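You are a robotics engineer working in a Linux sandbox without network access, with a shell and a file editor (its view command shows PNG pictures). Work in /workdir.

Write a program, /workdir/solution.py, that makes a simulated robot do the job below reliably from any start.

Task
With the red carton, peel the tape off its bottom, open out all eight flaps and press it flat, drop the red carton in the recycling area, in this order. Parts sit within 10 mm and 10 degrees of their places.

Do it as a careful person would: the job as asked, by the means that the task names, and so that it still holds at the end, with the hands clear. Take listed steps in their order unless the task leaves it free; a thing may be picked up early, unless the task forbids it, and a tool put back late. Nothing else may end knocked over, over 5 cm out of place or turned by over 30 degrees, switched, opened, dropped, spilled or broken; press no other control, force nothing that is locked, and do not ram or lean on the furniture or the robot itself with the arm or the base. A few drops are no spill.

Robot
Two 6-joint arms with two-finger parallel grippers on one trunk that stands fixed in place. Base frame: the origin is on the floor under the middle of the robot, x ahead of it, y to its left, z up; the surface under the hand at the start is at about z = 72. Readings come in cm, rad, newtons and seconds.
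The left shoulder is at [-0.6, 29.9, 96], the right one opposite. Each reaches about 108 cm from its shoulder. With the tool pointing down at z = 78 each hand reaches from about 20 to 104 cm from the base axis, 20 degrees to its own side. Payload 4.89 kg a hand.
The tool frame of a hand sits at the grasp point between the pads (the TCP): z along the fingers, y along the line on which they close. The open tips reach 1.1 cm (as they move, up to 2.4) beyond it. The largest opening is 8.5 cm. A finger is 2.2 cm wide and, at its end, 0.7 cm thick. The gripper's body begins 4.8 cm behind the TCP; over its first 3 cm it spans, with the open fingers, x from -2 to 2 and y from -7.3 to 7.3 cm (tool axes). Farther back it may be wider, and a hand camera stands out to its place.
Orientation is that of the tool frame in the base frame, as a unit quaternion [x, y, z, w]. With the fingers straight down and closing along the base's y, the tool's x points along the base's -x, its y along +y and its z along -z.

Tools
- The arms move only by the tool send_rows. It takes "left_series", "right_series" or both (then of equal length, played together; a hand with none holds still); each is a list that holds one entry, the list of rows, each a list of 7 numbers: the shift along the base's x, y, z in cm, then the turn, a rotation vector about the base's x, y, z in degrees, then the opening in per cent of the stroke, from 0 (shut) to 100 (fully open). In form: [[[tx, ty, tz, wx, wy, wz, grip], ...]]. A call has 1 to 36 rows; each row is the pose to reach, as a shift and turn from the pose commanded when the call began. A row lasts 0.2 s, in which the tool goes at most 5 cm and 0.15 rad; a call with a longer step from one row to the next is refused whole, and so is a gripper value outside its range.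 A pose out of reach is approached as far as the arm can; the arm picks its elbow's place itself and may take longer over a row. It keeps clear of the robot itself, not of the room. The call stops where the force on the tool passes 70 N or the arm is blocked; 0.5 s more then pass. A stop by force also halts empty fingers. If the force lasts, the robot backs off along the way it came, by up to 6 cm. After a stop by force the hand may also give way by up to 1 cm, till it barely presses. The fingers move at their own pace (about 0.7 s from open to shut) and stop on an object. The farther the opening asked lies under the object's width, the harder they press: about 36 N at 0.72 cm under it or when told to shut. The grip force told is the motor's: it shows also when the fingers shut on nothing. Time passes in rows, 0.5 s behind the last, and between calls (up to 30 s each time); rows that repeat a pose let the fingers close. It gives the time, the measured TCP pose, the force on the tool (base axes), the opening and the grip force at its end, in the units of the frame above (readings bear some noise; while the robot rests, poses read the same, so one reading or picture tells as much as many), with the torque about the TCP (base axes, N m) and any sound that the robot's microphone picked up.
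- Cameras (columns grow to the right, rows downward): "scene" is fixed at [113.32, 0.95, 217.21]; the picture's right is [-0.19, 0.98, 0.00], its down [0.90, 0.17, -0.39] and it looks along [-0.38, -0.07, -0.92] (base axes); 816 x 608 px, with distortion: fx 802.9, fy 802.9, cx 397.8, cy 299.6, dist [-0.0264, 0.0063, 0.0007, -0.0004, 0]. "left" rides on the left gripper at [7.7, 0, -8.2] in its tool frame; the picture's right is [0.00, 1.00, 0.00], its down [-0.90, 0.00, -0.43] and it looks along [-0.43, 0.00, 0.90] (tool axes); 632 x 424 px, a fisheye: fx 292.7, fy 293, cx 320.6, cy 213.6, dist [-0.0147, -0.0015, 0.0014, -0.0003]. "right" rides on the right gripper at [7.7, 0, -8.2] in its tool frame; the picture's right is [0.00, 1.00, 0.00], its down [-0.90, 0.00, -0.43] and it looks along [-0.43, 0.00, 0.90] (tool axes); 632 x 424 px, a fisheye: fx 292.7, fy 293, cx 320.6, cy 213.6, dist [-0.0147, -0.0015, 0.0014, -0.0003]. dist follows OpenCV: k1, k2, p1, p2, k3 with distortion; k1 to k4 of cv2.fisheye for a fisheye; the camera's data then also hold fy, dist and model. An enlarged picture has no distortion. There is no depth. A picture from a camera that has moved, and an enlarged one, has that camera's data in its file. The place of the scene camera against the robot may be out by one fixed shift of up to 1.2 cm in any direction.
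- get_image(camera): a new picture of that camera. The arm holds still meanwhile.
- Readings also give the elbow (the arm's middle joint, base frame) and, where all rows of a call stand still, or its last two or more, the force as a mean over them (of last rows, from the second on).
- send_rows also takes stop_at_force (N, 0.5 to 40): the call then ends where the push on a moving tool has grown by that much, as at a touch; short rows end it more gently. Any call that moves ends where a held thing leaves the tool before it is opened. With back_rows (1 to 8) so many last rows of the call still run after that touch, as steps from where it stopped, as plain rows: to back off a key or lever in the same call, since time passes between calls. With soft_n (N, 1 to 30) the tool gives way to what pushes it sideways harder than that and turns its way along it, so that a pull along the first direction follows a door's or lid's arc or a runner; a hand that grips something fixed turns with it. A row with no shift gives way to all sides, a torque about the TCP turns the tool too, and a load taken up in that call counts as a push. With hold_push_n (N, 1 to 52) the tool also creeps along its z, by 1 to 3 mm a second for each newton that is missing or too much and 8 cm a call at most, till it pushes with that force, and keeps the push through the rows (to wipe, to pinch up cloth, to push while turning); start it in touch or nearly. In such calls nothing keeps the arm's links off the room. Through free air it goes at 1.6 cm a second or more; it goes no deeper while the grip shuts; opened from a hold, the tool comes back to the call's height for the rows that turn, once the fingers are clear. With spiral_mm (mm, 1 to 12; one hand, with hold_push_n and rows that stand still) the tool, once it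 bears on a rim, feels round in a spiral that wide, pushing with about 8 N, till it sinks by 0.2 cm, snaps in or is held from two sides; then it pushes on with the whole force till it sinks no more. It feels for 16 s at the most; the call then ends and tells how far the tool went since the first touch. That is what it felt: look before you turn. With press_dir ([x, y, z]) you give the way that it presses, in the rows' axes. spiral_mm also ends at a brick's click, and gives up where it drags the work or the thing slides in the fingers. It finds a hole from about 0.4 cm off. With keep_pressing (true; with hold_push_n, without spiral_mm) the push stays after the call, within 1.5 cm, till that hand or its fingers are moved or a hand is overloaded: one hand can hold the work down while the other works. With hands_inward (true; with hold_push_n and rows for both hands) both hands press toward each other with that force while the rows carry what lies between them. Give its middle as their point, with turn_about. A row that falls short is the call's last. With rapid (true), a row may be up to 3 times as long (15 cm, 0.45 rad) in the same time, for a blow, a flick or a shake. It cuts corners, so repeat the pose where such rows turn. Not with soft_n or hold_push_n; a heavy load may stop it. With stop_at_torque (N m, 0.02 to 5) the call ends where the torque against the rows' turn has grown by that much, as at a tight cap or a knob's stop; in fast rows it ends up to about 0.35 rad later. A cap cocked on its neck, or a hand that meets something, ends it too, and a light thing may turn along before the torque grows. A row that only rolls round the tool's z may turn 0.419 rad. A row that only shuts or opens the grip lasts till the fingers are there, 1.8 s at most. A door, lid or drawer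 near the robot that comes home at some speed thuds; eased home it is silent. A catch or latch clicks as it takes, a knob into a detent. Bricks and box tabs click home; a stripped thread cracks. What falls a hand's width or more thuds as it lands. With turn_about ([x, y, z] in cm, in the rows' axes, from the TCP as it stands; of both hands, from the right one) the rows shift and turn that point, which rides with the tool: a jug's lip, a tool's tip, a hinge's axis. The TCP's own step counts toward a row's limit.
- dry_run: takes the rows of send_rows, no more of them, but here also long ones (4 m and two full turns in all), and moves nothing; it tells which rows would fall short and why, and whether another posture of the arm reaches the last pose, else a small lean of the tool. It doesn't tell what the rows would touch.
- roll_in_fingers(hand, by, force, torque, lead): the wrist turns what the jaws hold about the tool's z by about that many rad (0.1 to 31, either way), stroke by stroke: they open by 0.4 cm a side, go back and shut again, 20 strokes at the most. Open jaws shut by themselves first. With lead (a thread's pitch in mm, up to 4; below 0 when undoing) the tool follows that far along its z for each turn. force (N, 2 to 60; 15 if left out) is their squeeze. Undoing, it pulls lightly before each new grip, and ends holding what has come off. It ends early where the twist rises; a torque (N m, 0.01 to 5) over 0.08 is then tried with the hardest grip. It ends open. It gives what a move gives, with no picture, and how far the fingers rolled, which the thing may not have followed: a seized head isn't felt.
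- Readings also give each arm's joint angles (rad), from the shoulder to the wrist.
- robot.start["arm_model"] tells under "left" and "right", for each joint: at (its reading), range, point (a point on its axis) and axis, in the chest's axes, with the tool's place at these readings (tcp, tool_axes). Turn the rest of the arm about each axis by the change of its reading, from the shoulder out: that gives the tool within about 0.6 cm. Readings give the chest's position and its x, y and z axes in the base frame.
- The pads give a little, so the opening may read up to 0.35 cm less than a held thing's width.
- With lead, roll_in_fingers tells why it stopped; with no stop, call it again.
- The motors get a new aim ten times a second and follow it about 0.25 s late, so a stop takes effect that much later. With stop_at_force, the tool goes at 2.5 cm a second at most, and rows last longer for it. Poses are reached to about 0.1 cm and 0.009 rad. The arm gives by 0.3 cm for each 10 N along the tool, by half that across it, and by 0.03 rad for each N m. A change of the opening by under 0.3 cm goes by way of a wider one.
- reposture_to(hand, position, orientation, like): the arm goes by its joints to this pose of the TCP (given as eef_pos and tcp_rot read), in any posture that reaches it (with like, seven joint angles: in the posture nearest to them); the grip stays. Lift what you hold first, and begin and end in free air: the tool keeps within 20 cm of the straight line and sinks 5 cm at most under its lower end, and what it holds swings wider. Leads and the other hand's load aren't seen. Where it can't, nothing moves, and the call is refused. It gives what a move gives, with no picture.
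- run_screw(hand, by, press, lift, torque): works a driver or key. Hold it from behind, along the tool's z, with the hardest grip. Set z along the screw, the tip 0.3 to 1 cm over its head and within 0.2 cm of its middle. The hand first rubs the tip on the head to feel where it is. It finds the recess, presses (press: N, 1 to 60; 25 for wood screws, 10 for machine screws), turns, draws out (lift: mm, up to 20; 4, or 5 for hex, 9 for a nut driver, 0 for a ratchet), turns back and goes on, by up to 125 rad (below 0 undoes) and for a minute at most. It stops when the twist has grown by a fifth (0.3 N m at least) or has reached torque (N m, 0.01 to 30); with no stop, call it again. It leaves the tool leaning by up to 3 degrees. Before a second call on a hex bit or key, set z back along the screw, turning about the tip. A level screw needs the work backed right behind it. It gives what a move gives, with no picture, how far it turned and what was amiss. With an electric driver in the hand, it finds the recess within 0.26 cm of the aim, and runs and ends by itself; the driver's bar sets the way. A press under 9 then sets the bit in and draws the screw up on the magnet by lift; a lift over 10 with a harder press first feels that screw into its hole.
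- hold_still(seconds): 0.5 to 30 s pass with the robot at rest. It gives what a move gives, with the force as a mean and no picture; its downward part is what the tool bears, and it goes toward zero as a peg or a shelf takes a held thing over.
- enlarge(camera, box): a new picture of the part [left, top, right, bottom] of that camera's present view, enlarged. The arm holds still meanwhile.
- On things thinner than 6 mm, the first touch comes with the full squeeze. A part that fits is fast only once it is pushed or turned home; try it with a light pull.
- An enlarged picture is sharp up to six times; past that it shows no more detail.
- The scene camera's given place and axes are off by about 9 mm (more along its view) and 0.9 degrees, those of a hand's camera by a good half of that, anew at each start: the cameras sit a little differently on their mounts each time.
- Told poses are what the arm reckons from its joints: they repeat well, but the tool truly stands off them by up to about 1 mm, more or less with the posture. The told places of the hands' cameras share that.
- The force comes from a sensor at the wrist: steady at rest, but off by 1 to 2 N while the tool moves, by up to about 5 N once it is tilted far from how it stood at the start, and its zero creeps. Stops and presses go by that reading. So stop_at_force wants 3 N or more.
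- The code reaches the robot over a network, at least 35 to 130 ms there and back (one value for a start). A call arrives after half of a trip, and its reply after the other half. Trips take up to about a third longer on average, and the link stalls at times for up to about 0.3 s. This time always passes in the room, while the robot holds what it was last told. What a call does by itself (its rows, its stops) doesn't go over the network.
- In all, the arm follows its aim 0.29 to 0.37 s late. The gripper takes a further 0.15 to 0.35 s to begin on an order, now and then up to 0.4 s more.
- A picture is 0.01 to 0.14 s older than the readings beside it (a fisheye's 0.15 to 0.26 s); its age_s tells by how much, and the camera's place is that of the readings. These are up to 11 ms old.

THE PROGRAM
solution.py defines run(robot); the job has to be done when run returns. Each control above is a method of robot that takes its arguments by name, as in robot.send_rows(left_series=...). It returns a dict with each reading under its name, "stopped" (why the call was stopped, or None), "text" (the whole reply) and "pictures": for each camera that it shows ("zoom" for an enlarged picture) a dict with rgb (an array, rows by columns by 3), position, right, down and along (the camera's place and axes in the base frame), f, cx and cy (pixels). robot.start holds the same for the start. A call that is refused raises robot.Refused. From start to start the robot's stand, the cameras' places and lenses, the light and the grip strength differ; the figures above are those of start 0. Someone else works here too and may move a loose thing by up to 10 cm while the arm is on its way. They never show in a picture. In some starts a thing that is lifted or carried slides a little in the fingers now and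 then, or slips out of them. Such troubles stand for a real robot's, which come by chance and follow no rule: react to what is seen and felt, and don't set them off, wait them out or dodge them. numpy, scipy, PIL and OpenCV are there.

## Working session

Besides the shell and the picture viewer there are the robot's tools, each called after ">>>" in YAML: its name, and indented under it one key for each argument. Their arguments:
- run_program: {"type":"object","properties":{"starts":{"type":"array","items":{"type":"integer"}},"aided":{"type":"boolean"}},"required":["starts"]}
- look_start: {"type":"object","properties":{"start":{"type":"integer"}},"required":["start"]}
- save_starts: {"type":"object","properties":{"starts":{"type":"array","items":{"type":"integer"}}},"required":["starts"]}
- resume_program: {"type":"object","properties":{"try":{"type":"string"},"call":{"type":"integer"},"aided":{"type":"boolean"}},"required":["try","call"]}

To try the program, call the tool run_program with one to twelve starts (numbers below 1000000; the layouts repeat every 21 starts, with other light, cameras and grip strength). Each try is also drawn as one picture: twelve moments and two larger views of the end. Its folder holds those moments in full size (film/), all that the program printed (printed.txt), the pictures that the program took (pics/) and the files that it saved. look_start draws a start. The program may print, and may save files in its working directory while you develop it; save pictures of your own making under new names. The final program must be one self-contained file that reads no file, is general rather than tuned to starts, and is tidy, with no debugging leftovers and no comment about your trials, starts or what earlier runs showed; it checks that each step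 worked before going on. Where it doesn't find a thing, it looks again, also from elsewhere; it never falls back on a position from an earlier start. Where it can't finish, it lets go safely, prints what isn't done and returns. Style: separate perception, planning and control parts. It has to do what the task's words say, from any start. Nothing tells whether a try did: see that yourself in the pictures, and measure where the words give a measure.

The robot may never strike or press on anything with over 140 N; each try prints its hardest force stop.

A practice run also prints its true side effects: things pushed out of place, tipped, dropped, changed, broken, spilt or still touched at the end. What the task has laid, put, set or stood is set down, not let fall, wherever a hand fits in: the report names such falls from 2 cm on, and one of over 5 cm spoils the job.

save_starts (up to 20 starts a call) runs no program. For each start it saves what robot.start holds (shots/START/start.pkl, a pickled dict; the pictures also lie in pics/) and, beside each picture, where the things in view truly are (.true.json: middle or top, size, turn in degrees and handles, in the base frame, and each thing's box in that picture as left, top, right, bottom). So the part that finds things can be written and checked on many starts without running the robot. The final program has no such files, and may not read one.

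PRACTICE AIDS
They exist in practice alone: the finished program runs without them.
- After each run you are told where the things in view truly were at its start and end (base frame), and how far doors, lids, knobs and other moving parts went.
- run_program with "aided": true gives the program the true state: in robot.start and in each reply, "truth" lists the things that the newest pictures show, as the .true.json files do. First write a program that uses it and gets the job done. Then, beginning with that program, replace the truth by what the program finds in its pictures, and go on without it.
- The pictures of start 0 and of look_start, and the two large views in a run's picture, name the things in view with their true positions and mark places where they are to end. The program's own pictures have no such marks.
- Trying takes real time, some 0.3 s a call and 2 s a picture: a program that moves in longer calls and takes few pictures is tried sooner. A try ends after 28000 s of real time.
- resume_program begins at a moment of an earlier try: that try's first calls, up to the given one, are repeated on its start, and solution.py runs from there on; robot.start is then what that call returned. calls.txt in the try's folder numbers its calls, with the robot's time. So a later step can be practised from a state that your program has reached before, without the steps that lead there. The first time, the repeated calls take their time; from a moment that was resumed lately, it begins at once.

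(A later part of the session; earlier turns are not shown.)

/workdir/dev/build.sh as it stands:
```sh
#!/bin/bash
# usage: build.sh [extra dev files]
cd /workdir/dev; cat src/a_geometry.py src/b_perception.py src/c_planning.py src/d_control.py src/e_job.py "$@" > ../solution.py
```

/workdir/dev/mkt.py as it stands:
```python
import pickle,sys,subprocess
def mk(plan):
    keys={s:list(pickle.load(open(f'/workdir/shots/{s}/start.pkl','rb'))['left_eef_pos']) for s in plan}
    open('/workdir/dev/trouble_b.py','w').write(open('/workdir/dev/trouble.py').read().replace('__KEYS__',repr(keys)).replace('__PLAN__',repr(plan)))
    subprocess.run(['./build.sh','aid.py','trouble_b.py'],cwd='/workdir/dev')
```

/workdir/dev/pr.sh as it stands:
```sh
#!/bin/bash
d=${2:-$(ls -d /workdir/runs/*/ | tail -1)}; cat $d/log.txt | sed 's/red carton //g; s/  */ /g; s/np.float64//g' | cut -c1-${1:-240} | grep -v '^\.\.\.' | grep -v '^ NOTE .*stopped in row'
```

```bash
cd /workdir/dev; ls /workdir/shots | sort -n | tr '\n' ' '; cat trouble_b.py | sed -n 4,6p | cut -c1-2500; python3 - <<'E'
from mkt import mk
mk({4:('shove','secure',1,(0,10),-20),
    28:('shove','secure',1,(8,-5),20),
    29:('shove','secure',1,(-8,5),10),
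    30:('drop',2,14),
    31:('drop',1,6),
    32:('tape','peel_bottom',4),
    33:('carry',0.5),
    34:None})
E
grep -n "_PLAN =" ../solution.py | cut -c1-400
```

```text
0 1 2 3 4 5 6 7 8 9 10 11 12 13 14 15 16 17 18 19 20 21 22 23 24 25 26 27 28 29 30 31 32 33 34 35 36 37 38 39 _KEYS = {s: tuple(v) for s, v in {0: [47.26, 4.2, 117.58], 3: [47.21, 4.33, 112.25], 2: [47.15, 5.14, 115.99], 5: [54.6, 12.85, 108.38], 1: [51.3, 22.55, 112.65], 4: [46.25, 10.73, 116.6], 6: [46.85, 7.12, 112.55], 7: [54.33, 13.78, 114.06], 8: [54.41, 13.37, 114.79], 9: [46.71, 8.33, 114.77], 10: [53.0, 18.19, 117.02], 11: [47.03, 6.54, 115.77]}.items()}
_PLAN = {0: ('shove', 'secure', 1, (-10, 0), -10), 3: ('shove', 'secure', 1, (-5, -8), 8), 2: ('shove', 'secure', 1, (7, 7), -15), 5: ('shove', 'secure', 1, (10, 1), 0), 1: ('shove', 'secure', 1, (-9, -4), 12), 4: ('shove', 'secure', 1, (0, 10), -20), 6: ('carry', 0.15), 7: ('carry', 0.5), 8: ('carry', 0.85), 9: ('tape', 'peel_bottom', 5, 'miss'), 10: ('tape', 'peel_corner', 16, 'miss'), 11: ('drop', 2, 10)}
_T = {'case': None, 'fired': False, 'n': {}}
1487:_PLAN = {4: ('shove', 'secure', 1, (0, 10), -20), 28: ('shove', 'secure', 1, (8, -5), 20), 29: ('shove', 'secure', 1, (-8, 5), 10), 30: ('drop', 2, 14), 31: ('drop', 1, 6), 32: ('tape', 'peel_bottom', 4), 33: ('carry', 0.5), 34: None}
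```

>>> run_program:
  starts: [4,28,29,30,31,32,33,34]
  aided: true

```text
start 4: the program ran to its end; ended at 402 s after 239 calls; force stops 0; side effects: none; picture: runs/052_start4/film.png
truly, at the start (base frame, cm): red carton middle [54.0, -11.0, 80.8], turned -87.0 degrees; recycling area top [83.5, 22.0, 72.0], turned -90.0 degrees; red carton top front flap middle [50.2, -11.2, 91.9], turned to -53.3 degrees (shut 90.0, open 0.0); red carton top left flap middle [66.9, -2.9, 93.7], turned to 27.4 degrees (shut 90.0, open 0.0); red carton top right flap middle [67.5, -16.3, 92.4], turned to 51.2 degrees (shut 90.0, open 0.0); green-marked carton top front flap middle [83.2, -33.9, 95.6], turned to -1.0 degrees (shut 90.0, open 0.0); red carton far side panel middle [66.8, -0.7, 80.8], turned to 0.0 degrees (shut 0.0, open 88.0); red carton side panel middle [67.7, -20.0, 80.8], turned to -0.0 degrees (shut 0.0, open 88.0)
truly, at the end (base frame, cm): red carton middle [96.6, 22.4, 72.7], turned 0.0 degrees; recycling area top [83.5, 22.0, 72.0], turned -90.0 degrees; green-marked carton top front flap middle [83.2, -33.9, 95.6], turned to -1.0 degrees (shut 90.0, open 0.0)
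truly, parts that move: red carton top front flap turns from 90 (shut) to 0 (open) degrees: -53.3 at the start, -57.1 to 0.3 on the way, -0.9 at the end; red carton top left flap turns from 90 (shut) to 0 (open) degrees: 27.4 at the start, -89.6 to 27.4 on the way, 0.1 at the end; red carton top right flap turns from 90 (shut) to 0 (open) degrees: 51.2 at the start, -0.1 to 53.1 on the way, 0.8 at the end; green-marked carton top front flap turns from 90 (shut) to 0 (open) degrees: -1 at the start, -1 to -1 on the way, -1 at the end; red carton far side panel turns from 0 (shut) to 88 (open) degrees: 0 at the start, -0.9 to 88.5 on the way, 88.5 at the end; red carton side panel turns from 0 (shut) to 88 (open) degrees: -0 at the start, -0.9 to 88.5 on the way, 88.5 at the end; red carton top back flap turns from 90 (shut) to 0 (open) degrees: -28.7 at the start, -31.3 to -0 on the way, -0 at the end; foil-lined carton top front flap turns from 90 (shut) to 0 (open) degrees: -35 at the start, -35 to -35 on the way, -35 at the end
case ('shove', 'secure', 1, (0, 10), -20)
The red carton lies flat in the recycling area.

start 28: the program ran to its end; ended at 414 s after 240 calls; force stops 0; side effects: none; picture: runs/052_start28/film.png
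truly, at the start (base frame, cm): red carton middle [54.0, -11.0, 80.8], turned -87.0 degrees; recycling area top [83.5, 22.0, 72.0], turned -90.0 degrees; red carton top right flap middle [67.5, -16.3, 92.4], turned to 51.2 degrees (shut 90.0, open 0.0); red carton top front flap middle [50.2, -11.2, 91.9], turned to -53.3 degrees (shut 90.0, open 0.0); red carton top left flap middle [66.9, -2.9, 93.7], turned to 27.4 degrees (shut 90.0, open 0.0); green-marked carton top front flap middle [83.2, -33.9, 95.6], turned to -1.0 degrees (shut 90.0, open 0.0); red carton top back flap middle [82.8, -9.7, 93.3], turned to -28.7 degrees (shut 90.0, open 0.0); red carton side panel middle [67.7, -20.0, 80.8], turned to -0.0 degrees (shut 0.0, open 88.0); green-marked carton middle [83.3, -34.0, 82.2], turned -94.0 degrees; green-marked carton top left flap middle [96.3, -27.1, 96.0], turned to 3.0 degrees (shut 90.0, open 0.0); red carton far side panel middle [66.8, -0.7, 80.8], turned to 0.0 degrees (shut 0.0, open 88.0); red carton end panel middle [80.5, -9.7, 80.7], turned to 0.0 degrees (shut 0.0, open 88.0); foil-lined carton top front flap middle [83.4, -50.5, 90.6], turned to -35.0 degrees (shut 90.0, open 0.0); red carton bottom right flap middle [67.5, -15.3, 72.2], turned to 90.2 degrees (shut 90.0, open 0.0); red carton bottom front flap middle [58.8, -10.8, 72.5], turned to 89.9 degrees (shut 90.0, open 0.0); green-marked carton top right flap middle [95.3, -42.4, 96.0], turned to 1.0 degrees (shut 90.0, open 0.0)
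truly, at the end (base frame, cm): red carton middle [96.5, 21.2, 72.7], turned -1.0 degrees; recycling area top [83.5, 22.0, 72.0], turned -90.0 degrees; green-marked carton top front flap middle [83.2, -33.9, 95.6], turned to -1.0 degrees (shut 90.0, open 0.0)
truly, parts that move: red carton top right flap turns from 90 (shut) to 0 (open) degrees: 51.2 at the start, -0.1 to 52.9 on the way, 1.1 at the end; red carton top front flap turns from 90 (shut) to 0 (open) degrees: -53.3 at the start, -55.7 to 0.3 on the way, -1.3 at the end; red carton top left flap turns from 90 (shut) to 0 (open) degrees: 27.4 at the start, -90.1 to 27.4 on the way, 0.1 at the end; green-marked carton top front flap turns from 90 (shut) to 0 (open) degrees: -1 at the start, -1 to -1 on the way, -1 at the end; red carton top back flap turns from 90 (shut) to 0 (open) degrees: -28.7 at the start, -30.6 to -0 on the way, -0 at the end; red carton side panel turns from 0 (shut) to 88 (open) degrees: -0 at the start, -0.9 to 88.5 on the way, 88.5 at the end; green-marked carton top left flap turns from 90 (shut) to 0 (open) degrees: 3 at the start, 3 to 3 on the way, 3 at the end; red carton far side panel turns from 0 (shut) to 88 (open) degrees: 0 at the start, -1 to 88.5 on the way, 88.5 at the end
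case ('shove', 'secure', 1, (8, -5), 20)
The red carton lies flat in the recycling area.

start 29: the program ran to its end; ended at 417 s after 238 calls; force stops 0; side effects: none; picture: runs/052_start29/film.png
truly, at the start (base frame, cm): red carton middle [64.0, -21.0, 80.8], turned -87.0 degrees; recycling area top [93.5, 12.0, 72.0], turned -90.0 degrees; red carton top front flap middle [60.2, -21.2, 91.9], turned to -53.3 degrees (shut 90.0, open 0.0); red carton top right flap middle [77.5, -26.3, 92.4], turned to 51.2 degrees (shut 90.0, open 0.0); red carton top left flap middle [76.9, -12.9, 93.7], turned to 27.4 degrees (shut 90.0, open 0.0); red carton side panel middle [77.7, -30.0, 80.8], turned to -0.0 degrees (shut 0.0, open 88.0); red carton far side panel middle [76.8, -10.7, 80.8], turned to 0.0 degrees (shut 0.0, open 88.0); green-marked carton top front flap middle [93.3, -43.9, 95.6], turned to -1.0 degrees (shut 90.0, open 0.0)
truly, at the end (base frame, cm): red carton middle [105.8, 11.8, 72.7], turned 0.0 degrees; recycling area top [93.5, 12.0, 72.0], turned -90.0 degrees; green-marked carton top front flap middle [93.3, -43.9, 95.6], turned to -1.0 degrees (shut 90.0, open 0.0)
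truly, parts that move: red carton top front flap turns from 90 (shut) to 0 (open) degrees: -53.3 at the start, -55.4 to 0.3 on the way, -1.3 at the end; red carton top right flap turns from 90 (shut) to 0 (open) degrees: 51.2 at the start, -0.1 to 52 on the way, 1.1 at the end; red carton top left flap turns from 90 (shut) to 0 (open) degrees: 27.4 at the start, -89.9 to 27.4 on the way, 0.1 at the end; red carton side panel turns from 0 (shut) to 88 (open) degrees: -0 at the start, -0.6 to 88.5 on the way, 88.5 at the end; red carton far side panel turns from 0 (shut) to 88 (open) degrees: 0 at the start, -0.7 to 88.5 on the way, 88.5 at the end; green-marked carton top front flap turns from 90 (shut) to 0 (open) degrees: -1 at the start, -1 to -1 on the way, -1 at the end; red carton top back flap turns from 90 (shut) to 0 (open) degrees: -28.7 at the start, -30.1 to -0 on the way, -0 at the end; red carton bottom front flap turns from 90 (shut) to 0 (open) degrees: 89.9 at the start, -5.4 to 93.1 on the way, 0 at the end
case ('shove', 'secure', 1, (-8, 5), 10)
The red carton lies flat in the recycling area.

start 30: the program ran to its end; ended at 414 s after 242 calls; force stops 0; side effects: none; picture: runs/052_start30/film.png
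truly, at the start (base frame, cm): red carton middle [59.0, -21.0, 80.8], turned -87.0 degrees; recycling area top [88.5, 12.0, 72.0], turned -90.0 degrees; red carton top front flap middle [55.2, -21.2, 91.9], turned to -53.3 degrees (shut 90.0, open 0.0); red carton top right flap middle [72.5, -26.3, 92.4], turned to 51.2 degrees (shut 90.0, open 0.0); red carton top left flap middle [71.9, -12.9, 93.7], turned to 27.4 degrees (shut 90.0, open 0.0); red carton side panel middle [72.7, -30.0, 80.8], turned to -0.0 degrees (shut 0.0, open 88.0)
truly, at the end (base frame, cm): red carton middle [101.4, 11.5, 72.7], turned 0.0 degrees; recycling area top [88.5, 12.0, 72.0], turned -90.0 degrees; green-marked carton top front flap middle [88.3, -43.9, 95.6], turned to -1.0 degrees (shut 90.0, open 0.0)
truly, parts that move: red carton top front flap turns from 90 (shut) to 0 (open) degrees: -53.3 at the start, -72.3 to 0.3 on the way, -1 at the end; red carton top right flap turns from 90 (shut) to 0 (open) degrees: 51.2 at the start, -0 to 66.4 on the way, 0.9 at the end; red carton top left flap turns from 90 (shut) to 0 (open) degrees: 27.4 at the start, -89.9 to 27.4 on the way, 0.1 at the end; red carton side panel turns from 0 (shut) to 88 (open) degrees: -0 at the start, -0.6 to 88.5 on the way, 88.5 at the end; green-marked carton top front flap turns from 90 (shut) to 0 (open) degrees: -1 at the start, -1 to -1 on the way, -1 at the end; red carton far side panel turns from 0 (shut) to 88 (open) degrees: 0 at the start, -0.6 to 88.5 on the way, 88.5 at the end; red carton top back flap turns from 90 (shut) to 0 (open) degrees: -28.7 at the start, -38.2 to -0 on the way, -0 at the end; green-marked carton top left flap turns from 90 (shut) to 0 (open) degrees: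 3 at the start, 3 to 3 on the way, 3 at the end
case ('drop', 2, 14)
The red carton lies flat in the recycling area.

start 31: the program ran to its end; ended at 403 s after 241 calls; force stops 0; side effects: none; picture: runs/052_start31/film.png
truly, at the start (base frame, cm): red carton middle [54.0, -11.0, 80.8], turned -87.0 degrees; recycling area top [83.5, 22.0, 72.0], turned -90.0 degrees; red carton top right flap middle [67.5, -16.3, 92.4], turned to 51.2 degrees (shut 90.0, open 0.0); green-marked carton top front flap middle [83.2, -33.9, 95.6], turned to -1.0 degrees (shut 90.0, open 0.0); red carton top left flap middle [66.9, -2.9, 93.7], turned to 27.4 degrees (shut 90.0, open 0.0); red carton top front flap middle [50.2, -11.2, 91.9], turned to -53.3 degrees (shut 90.0, open 0.0); red carton side panel middle [67.7, -20.0, 80.8], turned to -0.0 degrees (shut 0.0, open 88.0); red carton top back flap middle [82.8, -9.7, 93.3], turned to -28.7 degrees (shut 90.0, open 0.0); red carton far side panel middle [66.8, -0.7, 80.8], turned to 0.0 degrees (shut 0.0, open 88.0); foil-lined carton top front flap middle [83.4, -50.5, 90.6], turned to -35.0 degrees (shut 90.0, open 0.0); green-marked carton middle [83.3, -34.0, 82.2], turned -94.0 degrees; green-marked carton top left flap middle [96.3, -27.1, 96.0], turned to 3.0 degrees (shut 90.0, open 0.0); green-marked carton top right flap middle [95.3, -42.4, 96.0], turned to 1.0 degrees (shut 90.0, open 0.0); red carton end panel middle [80.5, -9.7, 80.7], turned to 0.0 degrees (shut 0.0, open 88.0); red carton bottom right flap middle [67.5, -15.3, 72.2], turned to 90.2 degrees (shut 90.0, open 0.0)
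truly, at the end (base frame, cm): red carton middle [96.7, 21.5, 72.7], turned -1.0 degrees; recycling area top [83.5, 22.0, 72.0], turned -90.0 degrees; green-marked carton top front flap middle [83.2, -33.9, 95.6], turned to -1.0 degrees (shut 90.0, open 0.0)
truly, parts that move: red carton top right flap turns from 90 (shut) to 0 (open) degrees: 51.2 at the start, -0.1 to 63.8 on the way, 1.1 at the end; green-marked carton top front flap turns from 90 (shut) to 0 (open) degrees: -1 at the start, -1 to -1 on the way, -1 at the end; red carton top left flap turns from 90 (shut) to 0 (open) degrees: 27.4 at the start, -90.4 to 37.1 on the way, 0.1 at the end; red carton top front flap turns from 90 (shut) to 0 (open) degrees: -53.3 at the start, -66.8 to 0.3 on the way, -1.4 at the end; red carton side panel turns from 0 (shut) to 88 (open) degrees: -0 at the start, -0.9 to 88.5 on the way, 88.5 at the end; red carton top back flap turns from 90 (shut) to 0 (open) degrees: -28.7 at the start, -36.7 to -0 on the way, -0 at the end; red carton far side panel turns from 0 (shut) to 88 (open) degrees: 0 at the start, -1 to 88.5 on the way, 88.5 at the end; foil-lined carton top front flap turns from 90 (shut) to 0 (open) degrees: -35 at the start, -35 to -35 on the way, -35 at the end
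case ('drop', 1, 6)
The red carton lies flat in the recycling area.

start 32: the program ran to its end; ended at 318 s after 167 calls; force stops 0; side effects: red box tape is still touched; red box tape is still touched; red box tape is still touched; red box tape was forced against its lock; picture: runs/052_start32/film.png
truly, at the start (base frame, cm): red carton middle [64.0, -21.0, 80.8], turned -87.0 degrees; recycling area top [93.5, 12.0, 72.0], turned -90.0 degrees; red carton top front flap middle [60.2, -21.2, 91.9], turned to -53.3 degrees (shut 90.0, open 0.0); red carton top right flap middle [77.5, -26.3, 92.4], turned to 51.2 degrees (shut 90.0, open 0.0); red carton top left flap middle [76.9, -12.9, 93.7], turned to 27.4 degrees (shut 90.0, open 0.0); green-marked carton top front flap middle [93.2, -44.0, 95.6], turned to -1.0 degrees (shut 90.0, open 0.0); red carton side panel middle [77.7, -30.0, 80.8], turned to -0.0 degrees (shut 0.0, open 88.0); red carton top back flap middle [92.7, -19.7, 93.3], turned to -28.7 degrees (shut 90.0, open 0.0); red carton far side panel middle [76.8, -10.8, 80.8], turned to 0.0 degrees (shut 0.0, open 88.0); green-marked carton middle [93.3, -44.0, 82.2], turned -94.0 degrees; red carton bottom front flap middle [68.8, -20.8, 72.5], turned to 89.9 degrees (shut 90.0, open 0.0); red carton bottom right flap middle [77.5, -25.3, 72.2], turned to 90.2 degrees (shut 90.0, open 0.0); foil-lined carton top front flap middle [93.3, -60.5, 90.6], turned to -35.0 degrees (shut 90.0, open 0.0); red carton end panel middle [90.5, -19.7, 80.7], turned to 0.0 degrees (shut 0.0, open 88.0)
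truly, at the end (base frame, cm): red carton middle [60.9, -60.3, 140.3], turned -162.0 degrees; recycling area top [93.5, 12.0, 72.0], turned -90.0 degrees; red carton tape length middle [46.9, -37.4, 143.1], turned to -162.6 degrees (shut 0.0, open 165.0); red carton tape length middle [50.3, -36.0, 142.9], turned to 57.1 degrees (shut 0.0, open 165.0); red carton tape middle [45.9, -37.9, 143.1], turned 131.0 degrees; red carton tape length middle [53.6, -37.5, 142.5], turned to 30.9 degrees (shut 0.0, open 165.0); red carton tape length middle [56.3, -40.2, 142.0], turned to 12.0 degrees (shut 0.0, open 165.0); red carton tape length middle [58.6, -43.2, 141.5], turned to 0.1 degrees (shut 0.0, open 165.0); red carton tape length middle [60.9, -46.2, 141.0], turned to 0.1 degrees (shut 0.0, open 165.0); red carton tape length middle [57.8, -51.5, 140.8], turned to 19.3 degrees (shut 0.0, open 165.0); red carton tape length middle [60.8, -49.2, 140.7], turned to 80.1 degrees (shut 0.0, open 165.0); red carton bottom front flap middle [59.7, -51.3, 138.1], turned to 92.8 degrees (shut 90.0, open 0.0); red carton bottom right flap middle [59.5, -48.5, 128.7], turned to 87.6 degrees (shut 90.0, open 0.0); red carton bottom left flap middle [67.1, -46.1, 134.4], turned to 87.6 degrees (shut 90.0, open 0.0); red carton bottom back flap middle [67.6, -44.6, 124.7], turned to 92.9 degrees (shut 90.0, open 0.0); red carton side panel middle [59.6, -57.4, 124.2], turned to 0.0 degrees (shut 0.0, open 88.0)
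truly, parts that move: red carton top front flap turns from 90 (shut) to 0 (open) degrees: -53.3 at the start, -55.7 to -36.2 on the way, -36.2 at the end; red carton top right flap turns from 90 (shut) to 0 (open) degrees: 51.2 at the start, 51.2 to 51.7 on the way, 51.2 at the end; red carton top left flap turns from 90 (shut) to 0 (open) degrees: 27.4 at the start, -91.1 to 27.4 on the way, 11.5 at the end; green-marked carton top front flap turns from 90 (shut) to 0 (open) degrees: -1 at the start, -26.8 to -1 on the way, -26.8 at the end; red carton side panel turns from 0 (shut) to 88 (open) degrees: -0 at the start, -0.1 to 0.3 on the way, 0 at the end; red carton top back flap turns from 90 (shut) to 0 (open) degrees: -28.7 at the start, -58.6 to -15.8 on the way, -15.8 at the end; red carton far side panel turns from 0 (shut) to 88 (open) degrees: 0 at the start, -0.1 to 0.3 on the way, -0 at the end; red carton bottom front flap turns from 90 (shut) to 0 (open) degrees: 89.9 at the start, 89.7 to 92.8 on the way, 92.8 at the end
case ('tape', 'peel_bottom', 4)
Setback in peel_tape: the tape slipped away
Setback in peel_tape: the red carton was not found
Setback in peel_tape: the red carton was not found
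Setback in peel_tape: the red carton was not found
Not done: peeling the tape off; opening the bottom flaps; folding the carton; pressing it flat; carrying it to the recycling area; placing it wholly i

start 33: the program ran to its end; ended at 381 s after 225 calls; force stops 0; side effects: none; picture: runs/052_start33/film.png
truly, at the start (base frame, cm): red carton middle [59.0, -21.0, 80.8], turned -87.0 degrees; recycling area top [88.5, 12.0, 72.0], turned -90.0 degrees; red carton top front flap middle [55.2, -21.2, 91.9], turned to -53.3 degrees (shut 90.0, open 0.0); red carton top right flap middle [72.5, -26.3, 92.4], turned to 51.2 degrees (shut 90.0, open 0.0); red carton top left flap middle [71.9, -12.9, 93.7], turned to 27.4 degrees (shut 90.0, open 0.0); red carton side panel middle [72.7, -30.0, 80.8], turned to -0.0 degrees (shut 0.0, open 88.0); green-marked carton top front flap middle [88.2, -44.0, 95.6], turned to -1.0 degrees (shut 90.0, open 0.0)
truly, at the end (base frame, cm): red carton middle [101.1, 12.0, 72.7], turned 0.0 degrees; recycling area top [88.5, 12.0, 72.0], turned -90.0 degrees; green-marked carton top front flap middle [88.2, -44.0, 95.6], turned to -1.0 degrees (shut 90.0, open 0.0)
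truly, parts that move: red carton top front flap turns from 90 (shut) to 0 (open) degrees: -53.3 at the start, -55.9 to 0.3 on the way, -8.9 at the end; red carton top right flap turns from 90 (shut) to 0 (open) degrees: 51.2 at the start, -0.1 to 51.8 on the way, 1.7 at the end; red carton top left flap turns from 90 (shut) to 0 (open) degrees: 27.4 at the start, -90.7 to 27.4 on the way, 0.1 at the end; red carton side panel turns from 0 (shut) to 88 (open) degrees: -0 at the start, -0.9 to 88.5 on the way, 88.5 at the end; green-marked carton top front flap turns from 90 (shut) to 0 (open) degrees: -1 at the start, -1 to -1 on the way, -1 at the end; red carton far side panel turns from 0 (shut) to 88 (open) degrees: 0 at the start, -0.9 to 88.5 on the way, 88.5 at the end; red carton top back flap turns from 90 (shut) to 0 (open) degrees: -28.7 at the start, -30.3 to -0 on the way, -0 at the end; green-marked carton top left flap turns from 90 (shut) to 0 (open) degrees: 3 at the start, 3 to 3 on the way, 3 at the end
case ('carry', 0.5)
The red carton lies flat in the recycling area.

start 34: the program ran to its end; ended at 393 s after 222 calls; force stops 0; side effects: none; picture: runs/052_start34/film.png
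truly, at the start (base frame, cm): red carton middle [54.0, -11.0, 80.8], turned -87.0 degrees; recycling area top [83.5, 22.0, 72.0], turned -90.0 degrees; red carton top left flap middle [66.9, -2.9, 93.7], turned to 27.4 degrees (shut 90.0, open 0.0); red carton top front flap middle [50.2, -11.2, 91.9], turned to -53.3 degrees (shut 90.0, open 0.0); red carton top right flap middle [67.5, -16.3, 92.4], turned to 51.2 degrees (shut 90.0, open 0.0); red carton far side panel middle [66.8, -0.7, 80.8], turned to 0.0 degrees (shut 0.0, open 88.0); green-marked carton top front flap middle [83.2, -33.9, 95.6], turned to -1.0 degrees (shut 90.0, open 0.0); red carton top back flap middle [82.8, -9.7, 93.3], turned to -28.7 degrees (shut 90.0, open 0.0); red carton side panel middle [67.7, -20.0, 80.8], turned to -0.0 degrees (shut 0.0, open 88.0); foil-lined carton top front flap middle [83.4, -50.5, 90.6], turned to -35.0 degrees (shut 90.0, open 0.0)
truly, at the end (base frame, cm): red carton middle [96.6, 22.0, 72.7], turned 0.0 degrees; recycling area top [83.5, 22.0, 72.0], turned -90.0 degrees; green-marked carton top front flap middle [83.2, -33.9, 95.6], turned to -1.0 degrees (shut 90.0, open 0.0)
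truly, parts that move: red carton top left flap turns from 90 (shut) to 0 (open) degrees: 27.4 at the start, -91 to 27.4 on the way, 0.1 at the end; red carton top front flap turns from 90 (shut) to 0 (open) degrees: -53.3 at the start, -55.1 to 0.3 on the way, -1.5 at the end; red carton top right flap turns from 90 (shut) to 0 (open) degrees: 51.2 at the start, -0.1 to 51.4 on the way, 1.3 at the end; red carton far side panel turns from 0 (shut) to 88 (open) degrees: 0 at the start, -0.9 to 88.5 on the way, 88.5 at the end; green-marked carton top front flap turns from 90 (shut) to 0 (open) degrees: -1 at the start, -1 to -1 on the way, -1 at the end; red carton top back flap turns from 90 (shut) to 0 (open) degrees: -28.7 at the start, -29.4 to -0 on the way, -0 at the end; red carton side panel turns from 0 (shut) to 88 (open) degrees: -0 at the start, -0.9 to 88.5 on the way, 88.5 at the end; foil-lined carton top front flap turns from 90 (shut) to 0 (open) degrees: -35 at the start, -35 to -35 on the way, -35 at the end
case None
The red carton lies flat in the recycling area.
```

```bash
cd /workdir/dev; cat lg.sh; grep -n "" ../runs/052_start32/log.txt | sed -n '55,175p' | cut -c1-190
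```

```text
#!/bin/bash
# usage: lg.sh RUN_startS  -> short log
d=/workdir/runs/$1; ./pr.sh ${2:-170} $d | grep -E '^##|STOP|SHORT|SOUND|Not done|Setback|Error|error|Trace' | sed 's/stopped in row//; s/: the force on the tool changed by.*/ force/' | grep -v 'square_up/feel\|aside/feel'
55:61 t120 peel_tape/peel_corner/pull_tape r[ 53.66 -12.42  82.1 ] F[11.2 -0.9  0.6] w0.04 g27   
56:62 t122 peel_tape/peel_corner/pull_tape r[ 52.87 -12.65  82.09] F[10.8  2.4  0.4] w0.04 g28   
57:63 t123 peel_tape/peel_corner/pull_tape r[ 52.12 -12.98  82.09] F[9.  4.2 1.1] w0.04 g27   
58:64 t125 peel_tape/peel_corner/pull_tape r[ 51.44 -13.43  82.09] F[8.7 5.4 0.4] w0.04 g27   
59:65 t126 peel_tape/peel_corner/pull_tape r[ 50.75 -14.08  82.1 ] F[7.3 6.5 0. ] w0.04 g28   
60:66 t128 peel_tape/peel_corner/pull_tape r[ 50.26 -14.81  82.09] F[4.  7.  0.3] w0.04 g28   
61:67 t129 peel_tape/peel_corner/pull_tape r[ 49.88 -15.67  82.08] F[3.3 5.3 0.7] w0.04 g27   
62:68 t130 peel_tape/peel_corner/pull_tape r[ 49.75 -16.54  82.09] F[2.7 3.6 1.5] w0.04 g28   
63:69 t132 peel_tape/peel_corner/pull_tape r[ 49.79 -17.46  82.08] F[1.8 1.7 1.1] w0.04 g28   
64:70 t133 peel_tape/peel_corner/pull_tape r[ 49.96 -18.37  82.09] F[3.9 1.  1.8] w0.04 g28   
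65:71 t135 peel_tape/peel_corner/pull_tape r[ 50.32 -19.14  82.08] F[2.3 1.6 2. ] w0.04 g28   
66:72 t136 peel_tape/peel_corner/pull_tape r[ 50.75 -19.9   82.09] F[2.3 2.3 1. ] w0.04 g28   
67:73 t137 peel_tape/peel_corner/pull_tape r[ 51.33 -20.46  82.08] F[2.2 1.9 1.6] w0.04 g28   
68:74 t139 peel_tape/peel_corner/pull_tape r[ 52.02 -21.02  82.08] F[2.2 3.2 1.2] w0.04 g27   
69:75 t142 peel_tape/peel_bottom/pull_tape r[ 53.05 -25.53  82.06] F[ 0.8 12.2  1.1] w0.04 g28   
70:76 t144 peel_tape/peel_bottom/pull_tape r[ 54.3  -30.46  82.05] F[ 3.2 12.4  1.1] w0.04 g27   
71:77 t147 peel_tape/peel_bottom/pull_tape r[ 55.86 -35.52  82.06] F[ 4.  12.5  0.6] w0.04 g27   
72:## TROUBLE ('tape', 'peel_bottom', 4)
73:78 t152 peel_tape/peel_bottom/pull_tape r[ 54.   -38.9   82.11] F[ 1.2  0.5 -0.1] w0.99 g0   
74:79 t154 peel_tape/peel_bottom/pull_tape r[ 54.02 -38.88  82.09] F[ 1.   0.5 -0.1] w0.00 g29   
75:## follow 0.23s like 0.999 (72.88,-18.83,136.9)L sh0 -> (72.88,-18.93,137.1)L sh0 true (72.70,-19.00,137.0)L sh-0
76:81 t158 peel_tape/peel_bottom/retake_tape r[ 60.19 -27.    88.06] F[0.2 0.1 0.3] w8.53 g0   
77:82 t162 peel_tape/peel_bottom/retake_tape/feel r[ 60.25 -27.02  82.09] F[ 0.5 -0.2  1.1] w8.53 g0   
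78:83 t166 peel_tape/peel_bottom/retake_tape/clamp r[ 60.03 -26.86  82.09] F[-5.5  3.9  2.1] w0.24 g30   
79:84 t168 peel_tape/peel_bottom/pull_tape r[ 60.13 -30.34  82.14] F[-7.5  5.6  0.9] w0.80 g35   
80:85 t170 peel_tape/peel_bottom/pull_tape r[ 61.43 -35.02  82.14] F[ 0.7 11.1  1.3] w0.36 g32   
81:86 t173 peel_tape/peel_bottom/pull_tape r[ 62.61 -39.81  82.11] F[ 3.3 12.6  1. ] w0.24 g30   
82:87 t176 peel_tape/peel_bottom/pull_tape r[ 63.67 -44.6   82.14] F[ 2.9 12.9  1.5] w0.24 g30   
83:88 t179 peel_tape/peel_bottom/pull_tape r[ 64.7  -49.46  81.96] F[ 2.3 12.7  0.7] w0.00 g26   
84:## follow 0.28s like 0.999 (72.88,-18.93,137.1)L sh0 -> (73.18,-19.03,138.2)L sh0 true (73.00,-19.10,137.8)L sh-0
85:90 t184 peel_tape/peel_bottom/retake_tape r[ 68.76 -34.48  87.5 ] F[ -4.4   0.3 -20.7] w8.36 g0   
86:91 t188 peel_tape/peel_bottom/retake_tape/feel r[ 69.   -34.75  83.43] F[ 0.3 -0.6  2.2] w8.53 g0 STOP stopped in row 18 (right hand): the force on the tool changed by as much as was aske
87:92 t195 peel_tape/peel_bottom/retake_tape/clamp r[ 69.03 -34.78  83.49] F[0.7 0.  3.8] w0.48 g13   
88:93 t196 peel_tape/peel_bottom/retake_tape/clamp r[ 69.04 -34.75  83.44] F[0.3 0.1 1.3] w1.40 g0   
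89:94 t199 peel_tape/peel_bottom/retake_tape/clamp r[ 68.98 -34.69  83.37] F[ 0.3  0.2 -0.2] w0.00 g26   
90:## follow 0.44s like 0.998 (73.18,-19.03,138.2)L sh0 -> (74.68,-17.43,152.6)L sh0 true (74.39,-17.59,152.7)L sh0
91:96 t202 peel_tape/peel_bottom/retake_tape r[ 71.54 -32.11  87.67] F[ -3.   -0.7 -14.7] w8.40 g0   
92:97 t206 peel_tape/peel_bottom/retake_tape/feel r[ 71.77 -32.21  82.93] F[ 1.2 -0.3  2.2] w8.53 g0 STOP stopped in row 20 (right hand): the force on the tool changed by as much as was aske
93:98 t209 peel_tape/peel_bottom/retake_tape/clamp r[ 71.82 -32.2   82.81] F[ 0.9 -0.8  0.8] w4.40 g16   
94:99 t212 peel_tape/peel_bottom/retake_tape/clamp r[ 71.8  -32.16  82.77] F[ 0.4 -0.2  1.6] w5.28 g0   
95:100 t214 peel_tape/peel_bottom/retake_tape/clamp r[ 71.8  -32.23  82.99] F[0.9 0.  3.7] w0.00 g26   
96:## follow 0.46s like 0.998 (74.68,-17.43,152.6)L sh0 -> (75.48,-15.97,165.8)L sh0 true (75.10,-16.20,165.5)L sh0
97:102 t218 peel_tape/peel_bottom/retake_tape r[ 81.75 -32.47  87.67] F[ -1.5  -1.6 -11.4] w8.40 g0   
98:103 t221 peel_tape/peel_bottom/retake_tape/feel r[ 81.89 -32.5   85.09] F[ 1.1 -0.2  1.7] w8.48 g0 STOP stopped in row 12 (right hand): the force on the tool changed by as much as was ask
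99:104 t224 peel_tape/peel_bottom/retake_tape/clamp r[ 81.91 -32.5   85.26] F[ 0.9 -0.8  4.7] w0.00 g26   
100:Setback in peel_tape: the tape slipped away
101:105 t228  r[ 80.96 -41.11  99.45] F[  3.7  13.8 -29. ] w3.64 g0   
102:106 t231  r[ 81.21 -41.58 109.66] F[ 0.9 -0.3 -1.3] w3.79 g0   
103:107 t235  l[ 68.19 -13.74 107.68] F[ 0.  -0.5 -0.8] w3.79 g0   
104:108 t236  l[ 62.54  -8.7  109.85] F[ 0.2 -0.5  0. ] w3.79 g0   
105:109 t240 peel_tape/secure/locate/travel l[ 56.8    9.02 118.64] F[-0.2 -0.3  0.1] w8.48 g0 r[ 64.92 -27.38 117.74] F[ 0.9 -0.8 -1.3] w8.44 g0   
106:## see07 peel_tape/secure/locate 4.5s fit0.44 est None 
107:##    true (70.76,-13.62,141.6)U sh0 tilt117 z102.9 Bf90 Br87 Bb90 Bl87 
108:115 t247 peel_tape/secure/locate/travel l[ 54.6    8.32 124.01] F[-0.9  0.2  0. ] w8.48 g0 r[ 64.02 -34.8  123.98] F[ 0.2  0.1 -1.2] w8.48 g0   
109:## see08 peel_tape/secure/locate 4.4s fit0.11 est None 
110:##    true (79.75,-33.70,71.3)U sh-0 tilt102 z114.1 Bf91 Br88 Bb91 Bl88 
111:121 t254 peel_tape/secure/locate/travel l[ 48.12   3.53 127.56] F[0.  0.5 0.2] w8.48 g0 r[ 59.02 -42.08 126.53] F[ 0.8  0.7 -1.5] w8.48 g0   
112:## see09 peel_tape/secure/locate 4.3s fit0.12 est None 
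113:##    true (76.77,-38.54,86.2)U sh0 tilt103 z116.1 Bf91 Br88 Bb91 Bl88 
114:Setback in peel_tape: the red carton was not found
115:124 t262  r[ 50.65 -40.89 142.33] F[ 0.2  0.8 -1.9] w8.48 g0   
116:125 t263  r[ 50.65 -40.91 142.34] F[ 0.6  0.4 -1.6] w8.48 g0   
117:126 t267  l[ 39.19  12.62 140.2 ] F[0.  0.  0.2] w8.48 g0   
118:127 t268  l[ 39.2   12.64 140.18] F[ 0.  -0.5  0.3] w8.48 g0   
119:128 t270 peel_tape/secure/locate/travel l[ 56.83   8.99 118.72] F[-0.1  0.   0.5] w8.48 g0 r[ 64.86 -27.42 118.  ] F[ 0.4 -0.7 -1.2] w8.48 g0   
120:## see10 peel_tape/secure/locate 4.2s fit0.35 est None 
121:##    true (63.13,-8.88,168.6)U sh0 tilt113 z103.9 Tl12 Bf92 Br87 Bb92 Bl87 
122:134 t278 peel_tape/secure/locate/travel l[ 53.19   6.52 125.09] F[0.  0.4 0.8] w8.48 g0 r[ 64.16 -39.43 124.37] F[ 0.9  1.  -1.4] w8.48 g0   
123:## see11 peel_tape/secure/locate 0.4s fit0.00 est None 
124:##    true (82.06,-52.39,84.0)L sh-0 tilt41 z106.8 Bf93 Br88 Bb92 Bl88 
125:140 t281 peel_tape/secure/locate/travel l[ 47.57   2.9  127.65] F[0.1 0.7 0.5] w8.48 g0 r[ 58.71 -43.25 126.33] F[ 0.8  0.5 -2.1] w8.48 g0   
126:## see12 peel_tape/secure/locate 0.4s fit0.00 est None 
127:##    true (80.86,-50.78,85.1)L sh-0 tilt43 z107.0 Bf93 Br88 Bb92 Bl88 
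128:Setback in peel_tape: the red carton was not found
129:143 t285  r[ 50.49 -41.12 142.2 ] F[ 0.8  0.6 -1.9] w8.53 g0   
130:144 t286  r[ 50.49 -41.11 142.23] F[ 0.8  0.4 -1.7] w8.53 g0   
131:145 t289  l[ 39.42  12.76 140.39] F[0.1 0.2 0.7] w8.48 g0   
132:146 t290  l[ 39.43  12.75 140.4 ] F[ 0.  -0.2  0.4] w8.48 g0   
133:147 t293 peel_tape/secure/locate/travel l[ 56.86   9.05 118.76] F[-0.5  0.   1.1] w8.48 g0 r[ 64.84 -27.39 118.06] F[ 1.1  0.2 -1. ] w8.48 g0   
134:## see13 peel_tape/secure/locate 4.6s fit0.59 est None 
135:##    true (74.28,-18.30,126.5)U sh0 tilt112 z103.3 Bf93 Br87 Bb92 Bl87 
136:153 t301 peel_tape/secure/locate/travel l[ 54.43   8.   124.47] F[-0.2  0.3  0.4] w8.48 g0 r[ 64.09 -35.72 124.33] F[ 0.8  0.5 -1.8] w8.53 g0   
137:## see14 peel_tape/secure/locate 0.5s fit0.49 est None 
138:##    true (80.71,-47.85,69.0)L sh-0 tilt42 z106.5 Bf93 Br88 Bb93 Bl88 
139:159 t304 peel_tape/secure/locate/travel l[ 48.11   3.39 127.82] F[-0.5  0.4  1. ] w8.48 g0 r[ 58.95 -42.64 127.01] F[ 0.9  0.1 -1.8] w8.53 g0   
140:## see15 peel_tape/secure/locate 0.4s fit0.00 est None 
141:##    true (79.66,-53.40,87.2)L sh-0 tilt44 z108.7 Bf93 Br88 Bb93 Bl88 
142:Setback in peel_tape: the red carton was not found
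143:162 t308  r[ 49.75 -40.6  142.37] F[ 0.7 -0.1 -1.9] w8.53 g0   
144:163 t309  r[ 49.74 -40.61 142.38] F[ 0.4  0.  -1.7] w8.53 g0   
145:164 t312  l[ 39.17  12.82 140.29] F[0.1 0.1 0.4] w8.48 g0   
146:165 t314  l[ 39.19  12.82 140.29] F[-0.3 -0.4  0.1] w8.48 g0   
147:166 t317  l[ 30.22  22.2  152.88] F[-0.2  0.1  0.5] w8.48 g0   
148:167 t318  l[ 30.25  22.26 152.85] F[ 0.1 -0.3  0.6] w8.48 g0   
149:Not done: peeling the tape off; opening the bottom flaps; folding the carton; pressing it flat; carrying it to the recycling area; placing it wholly inside that area
```

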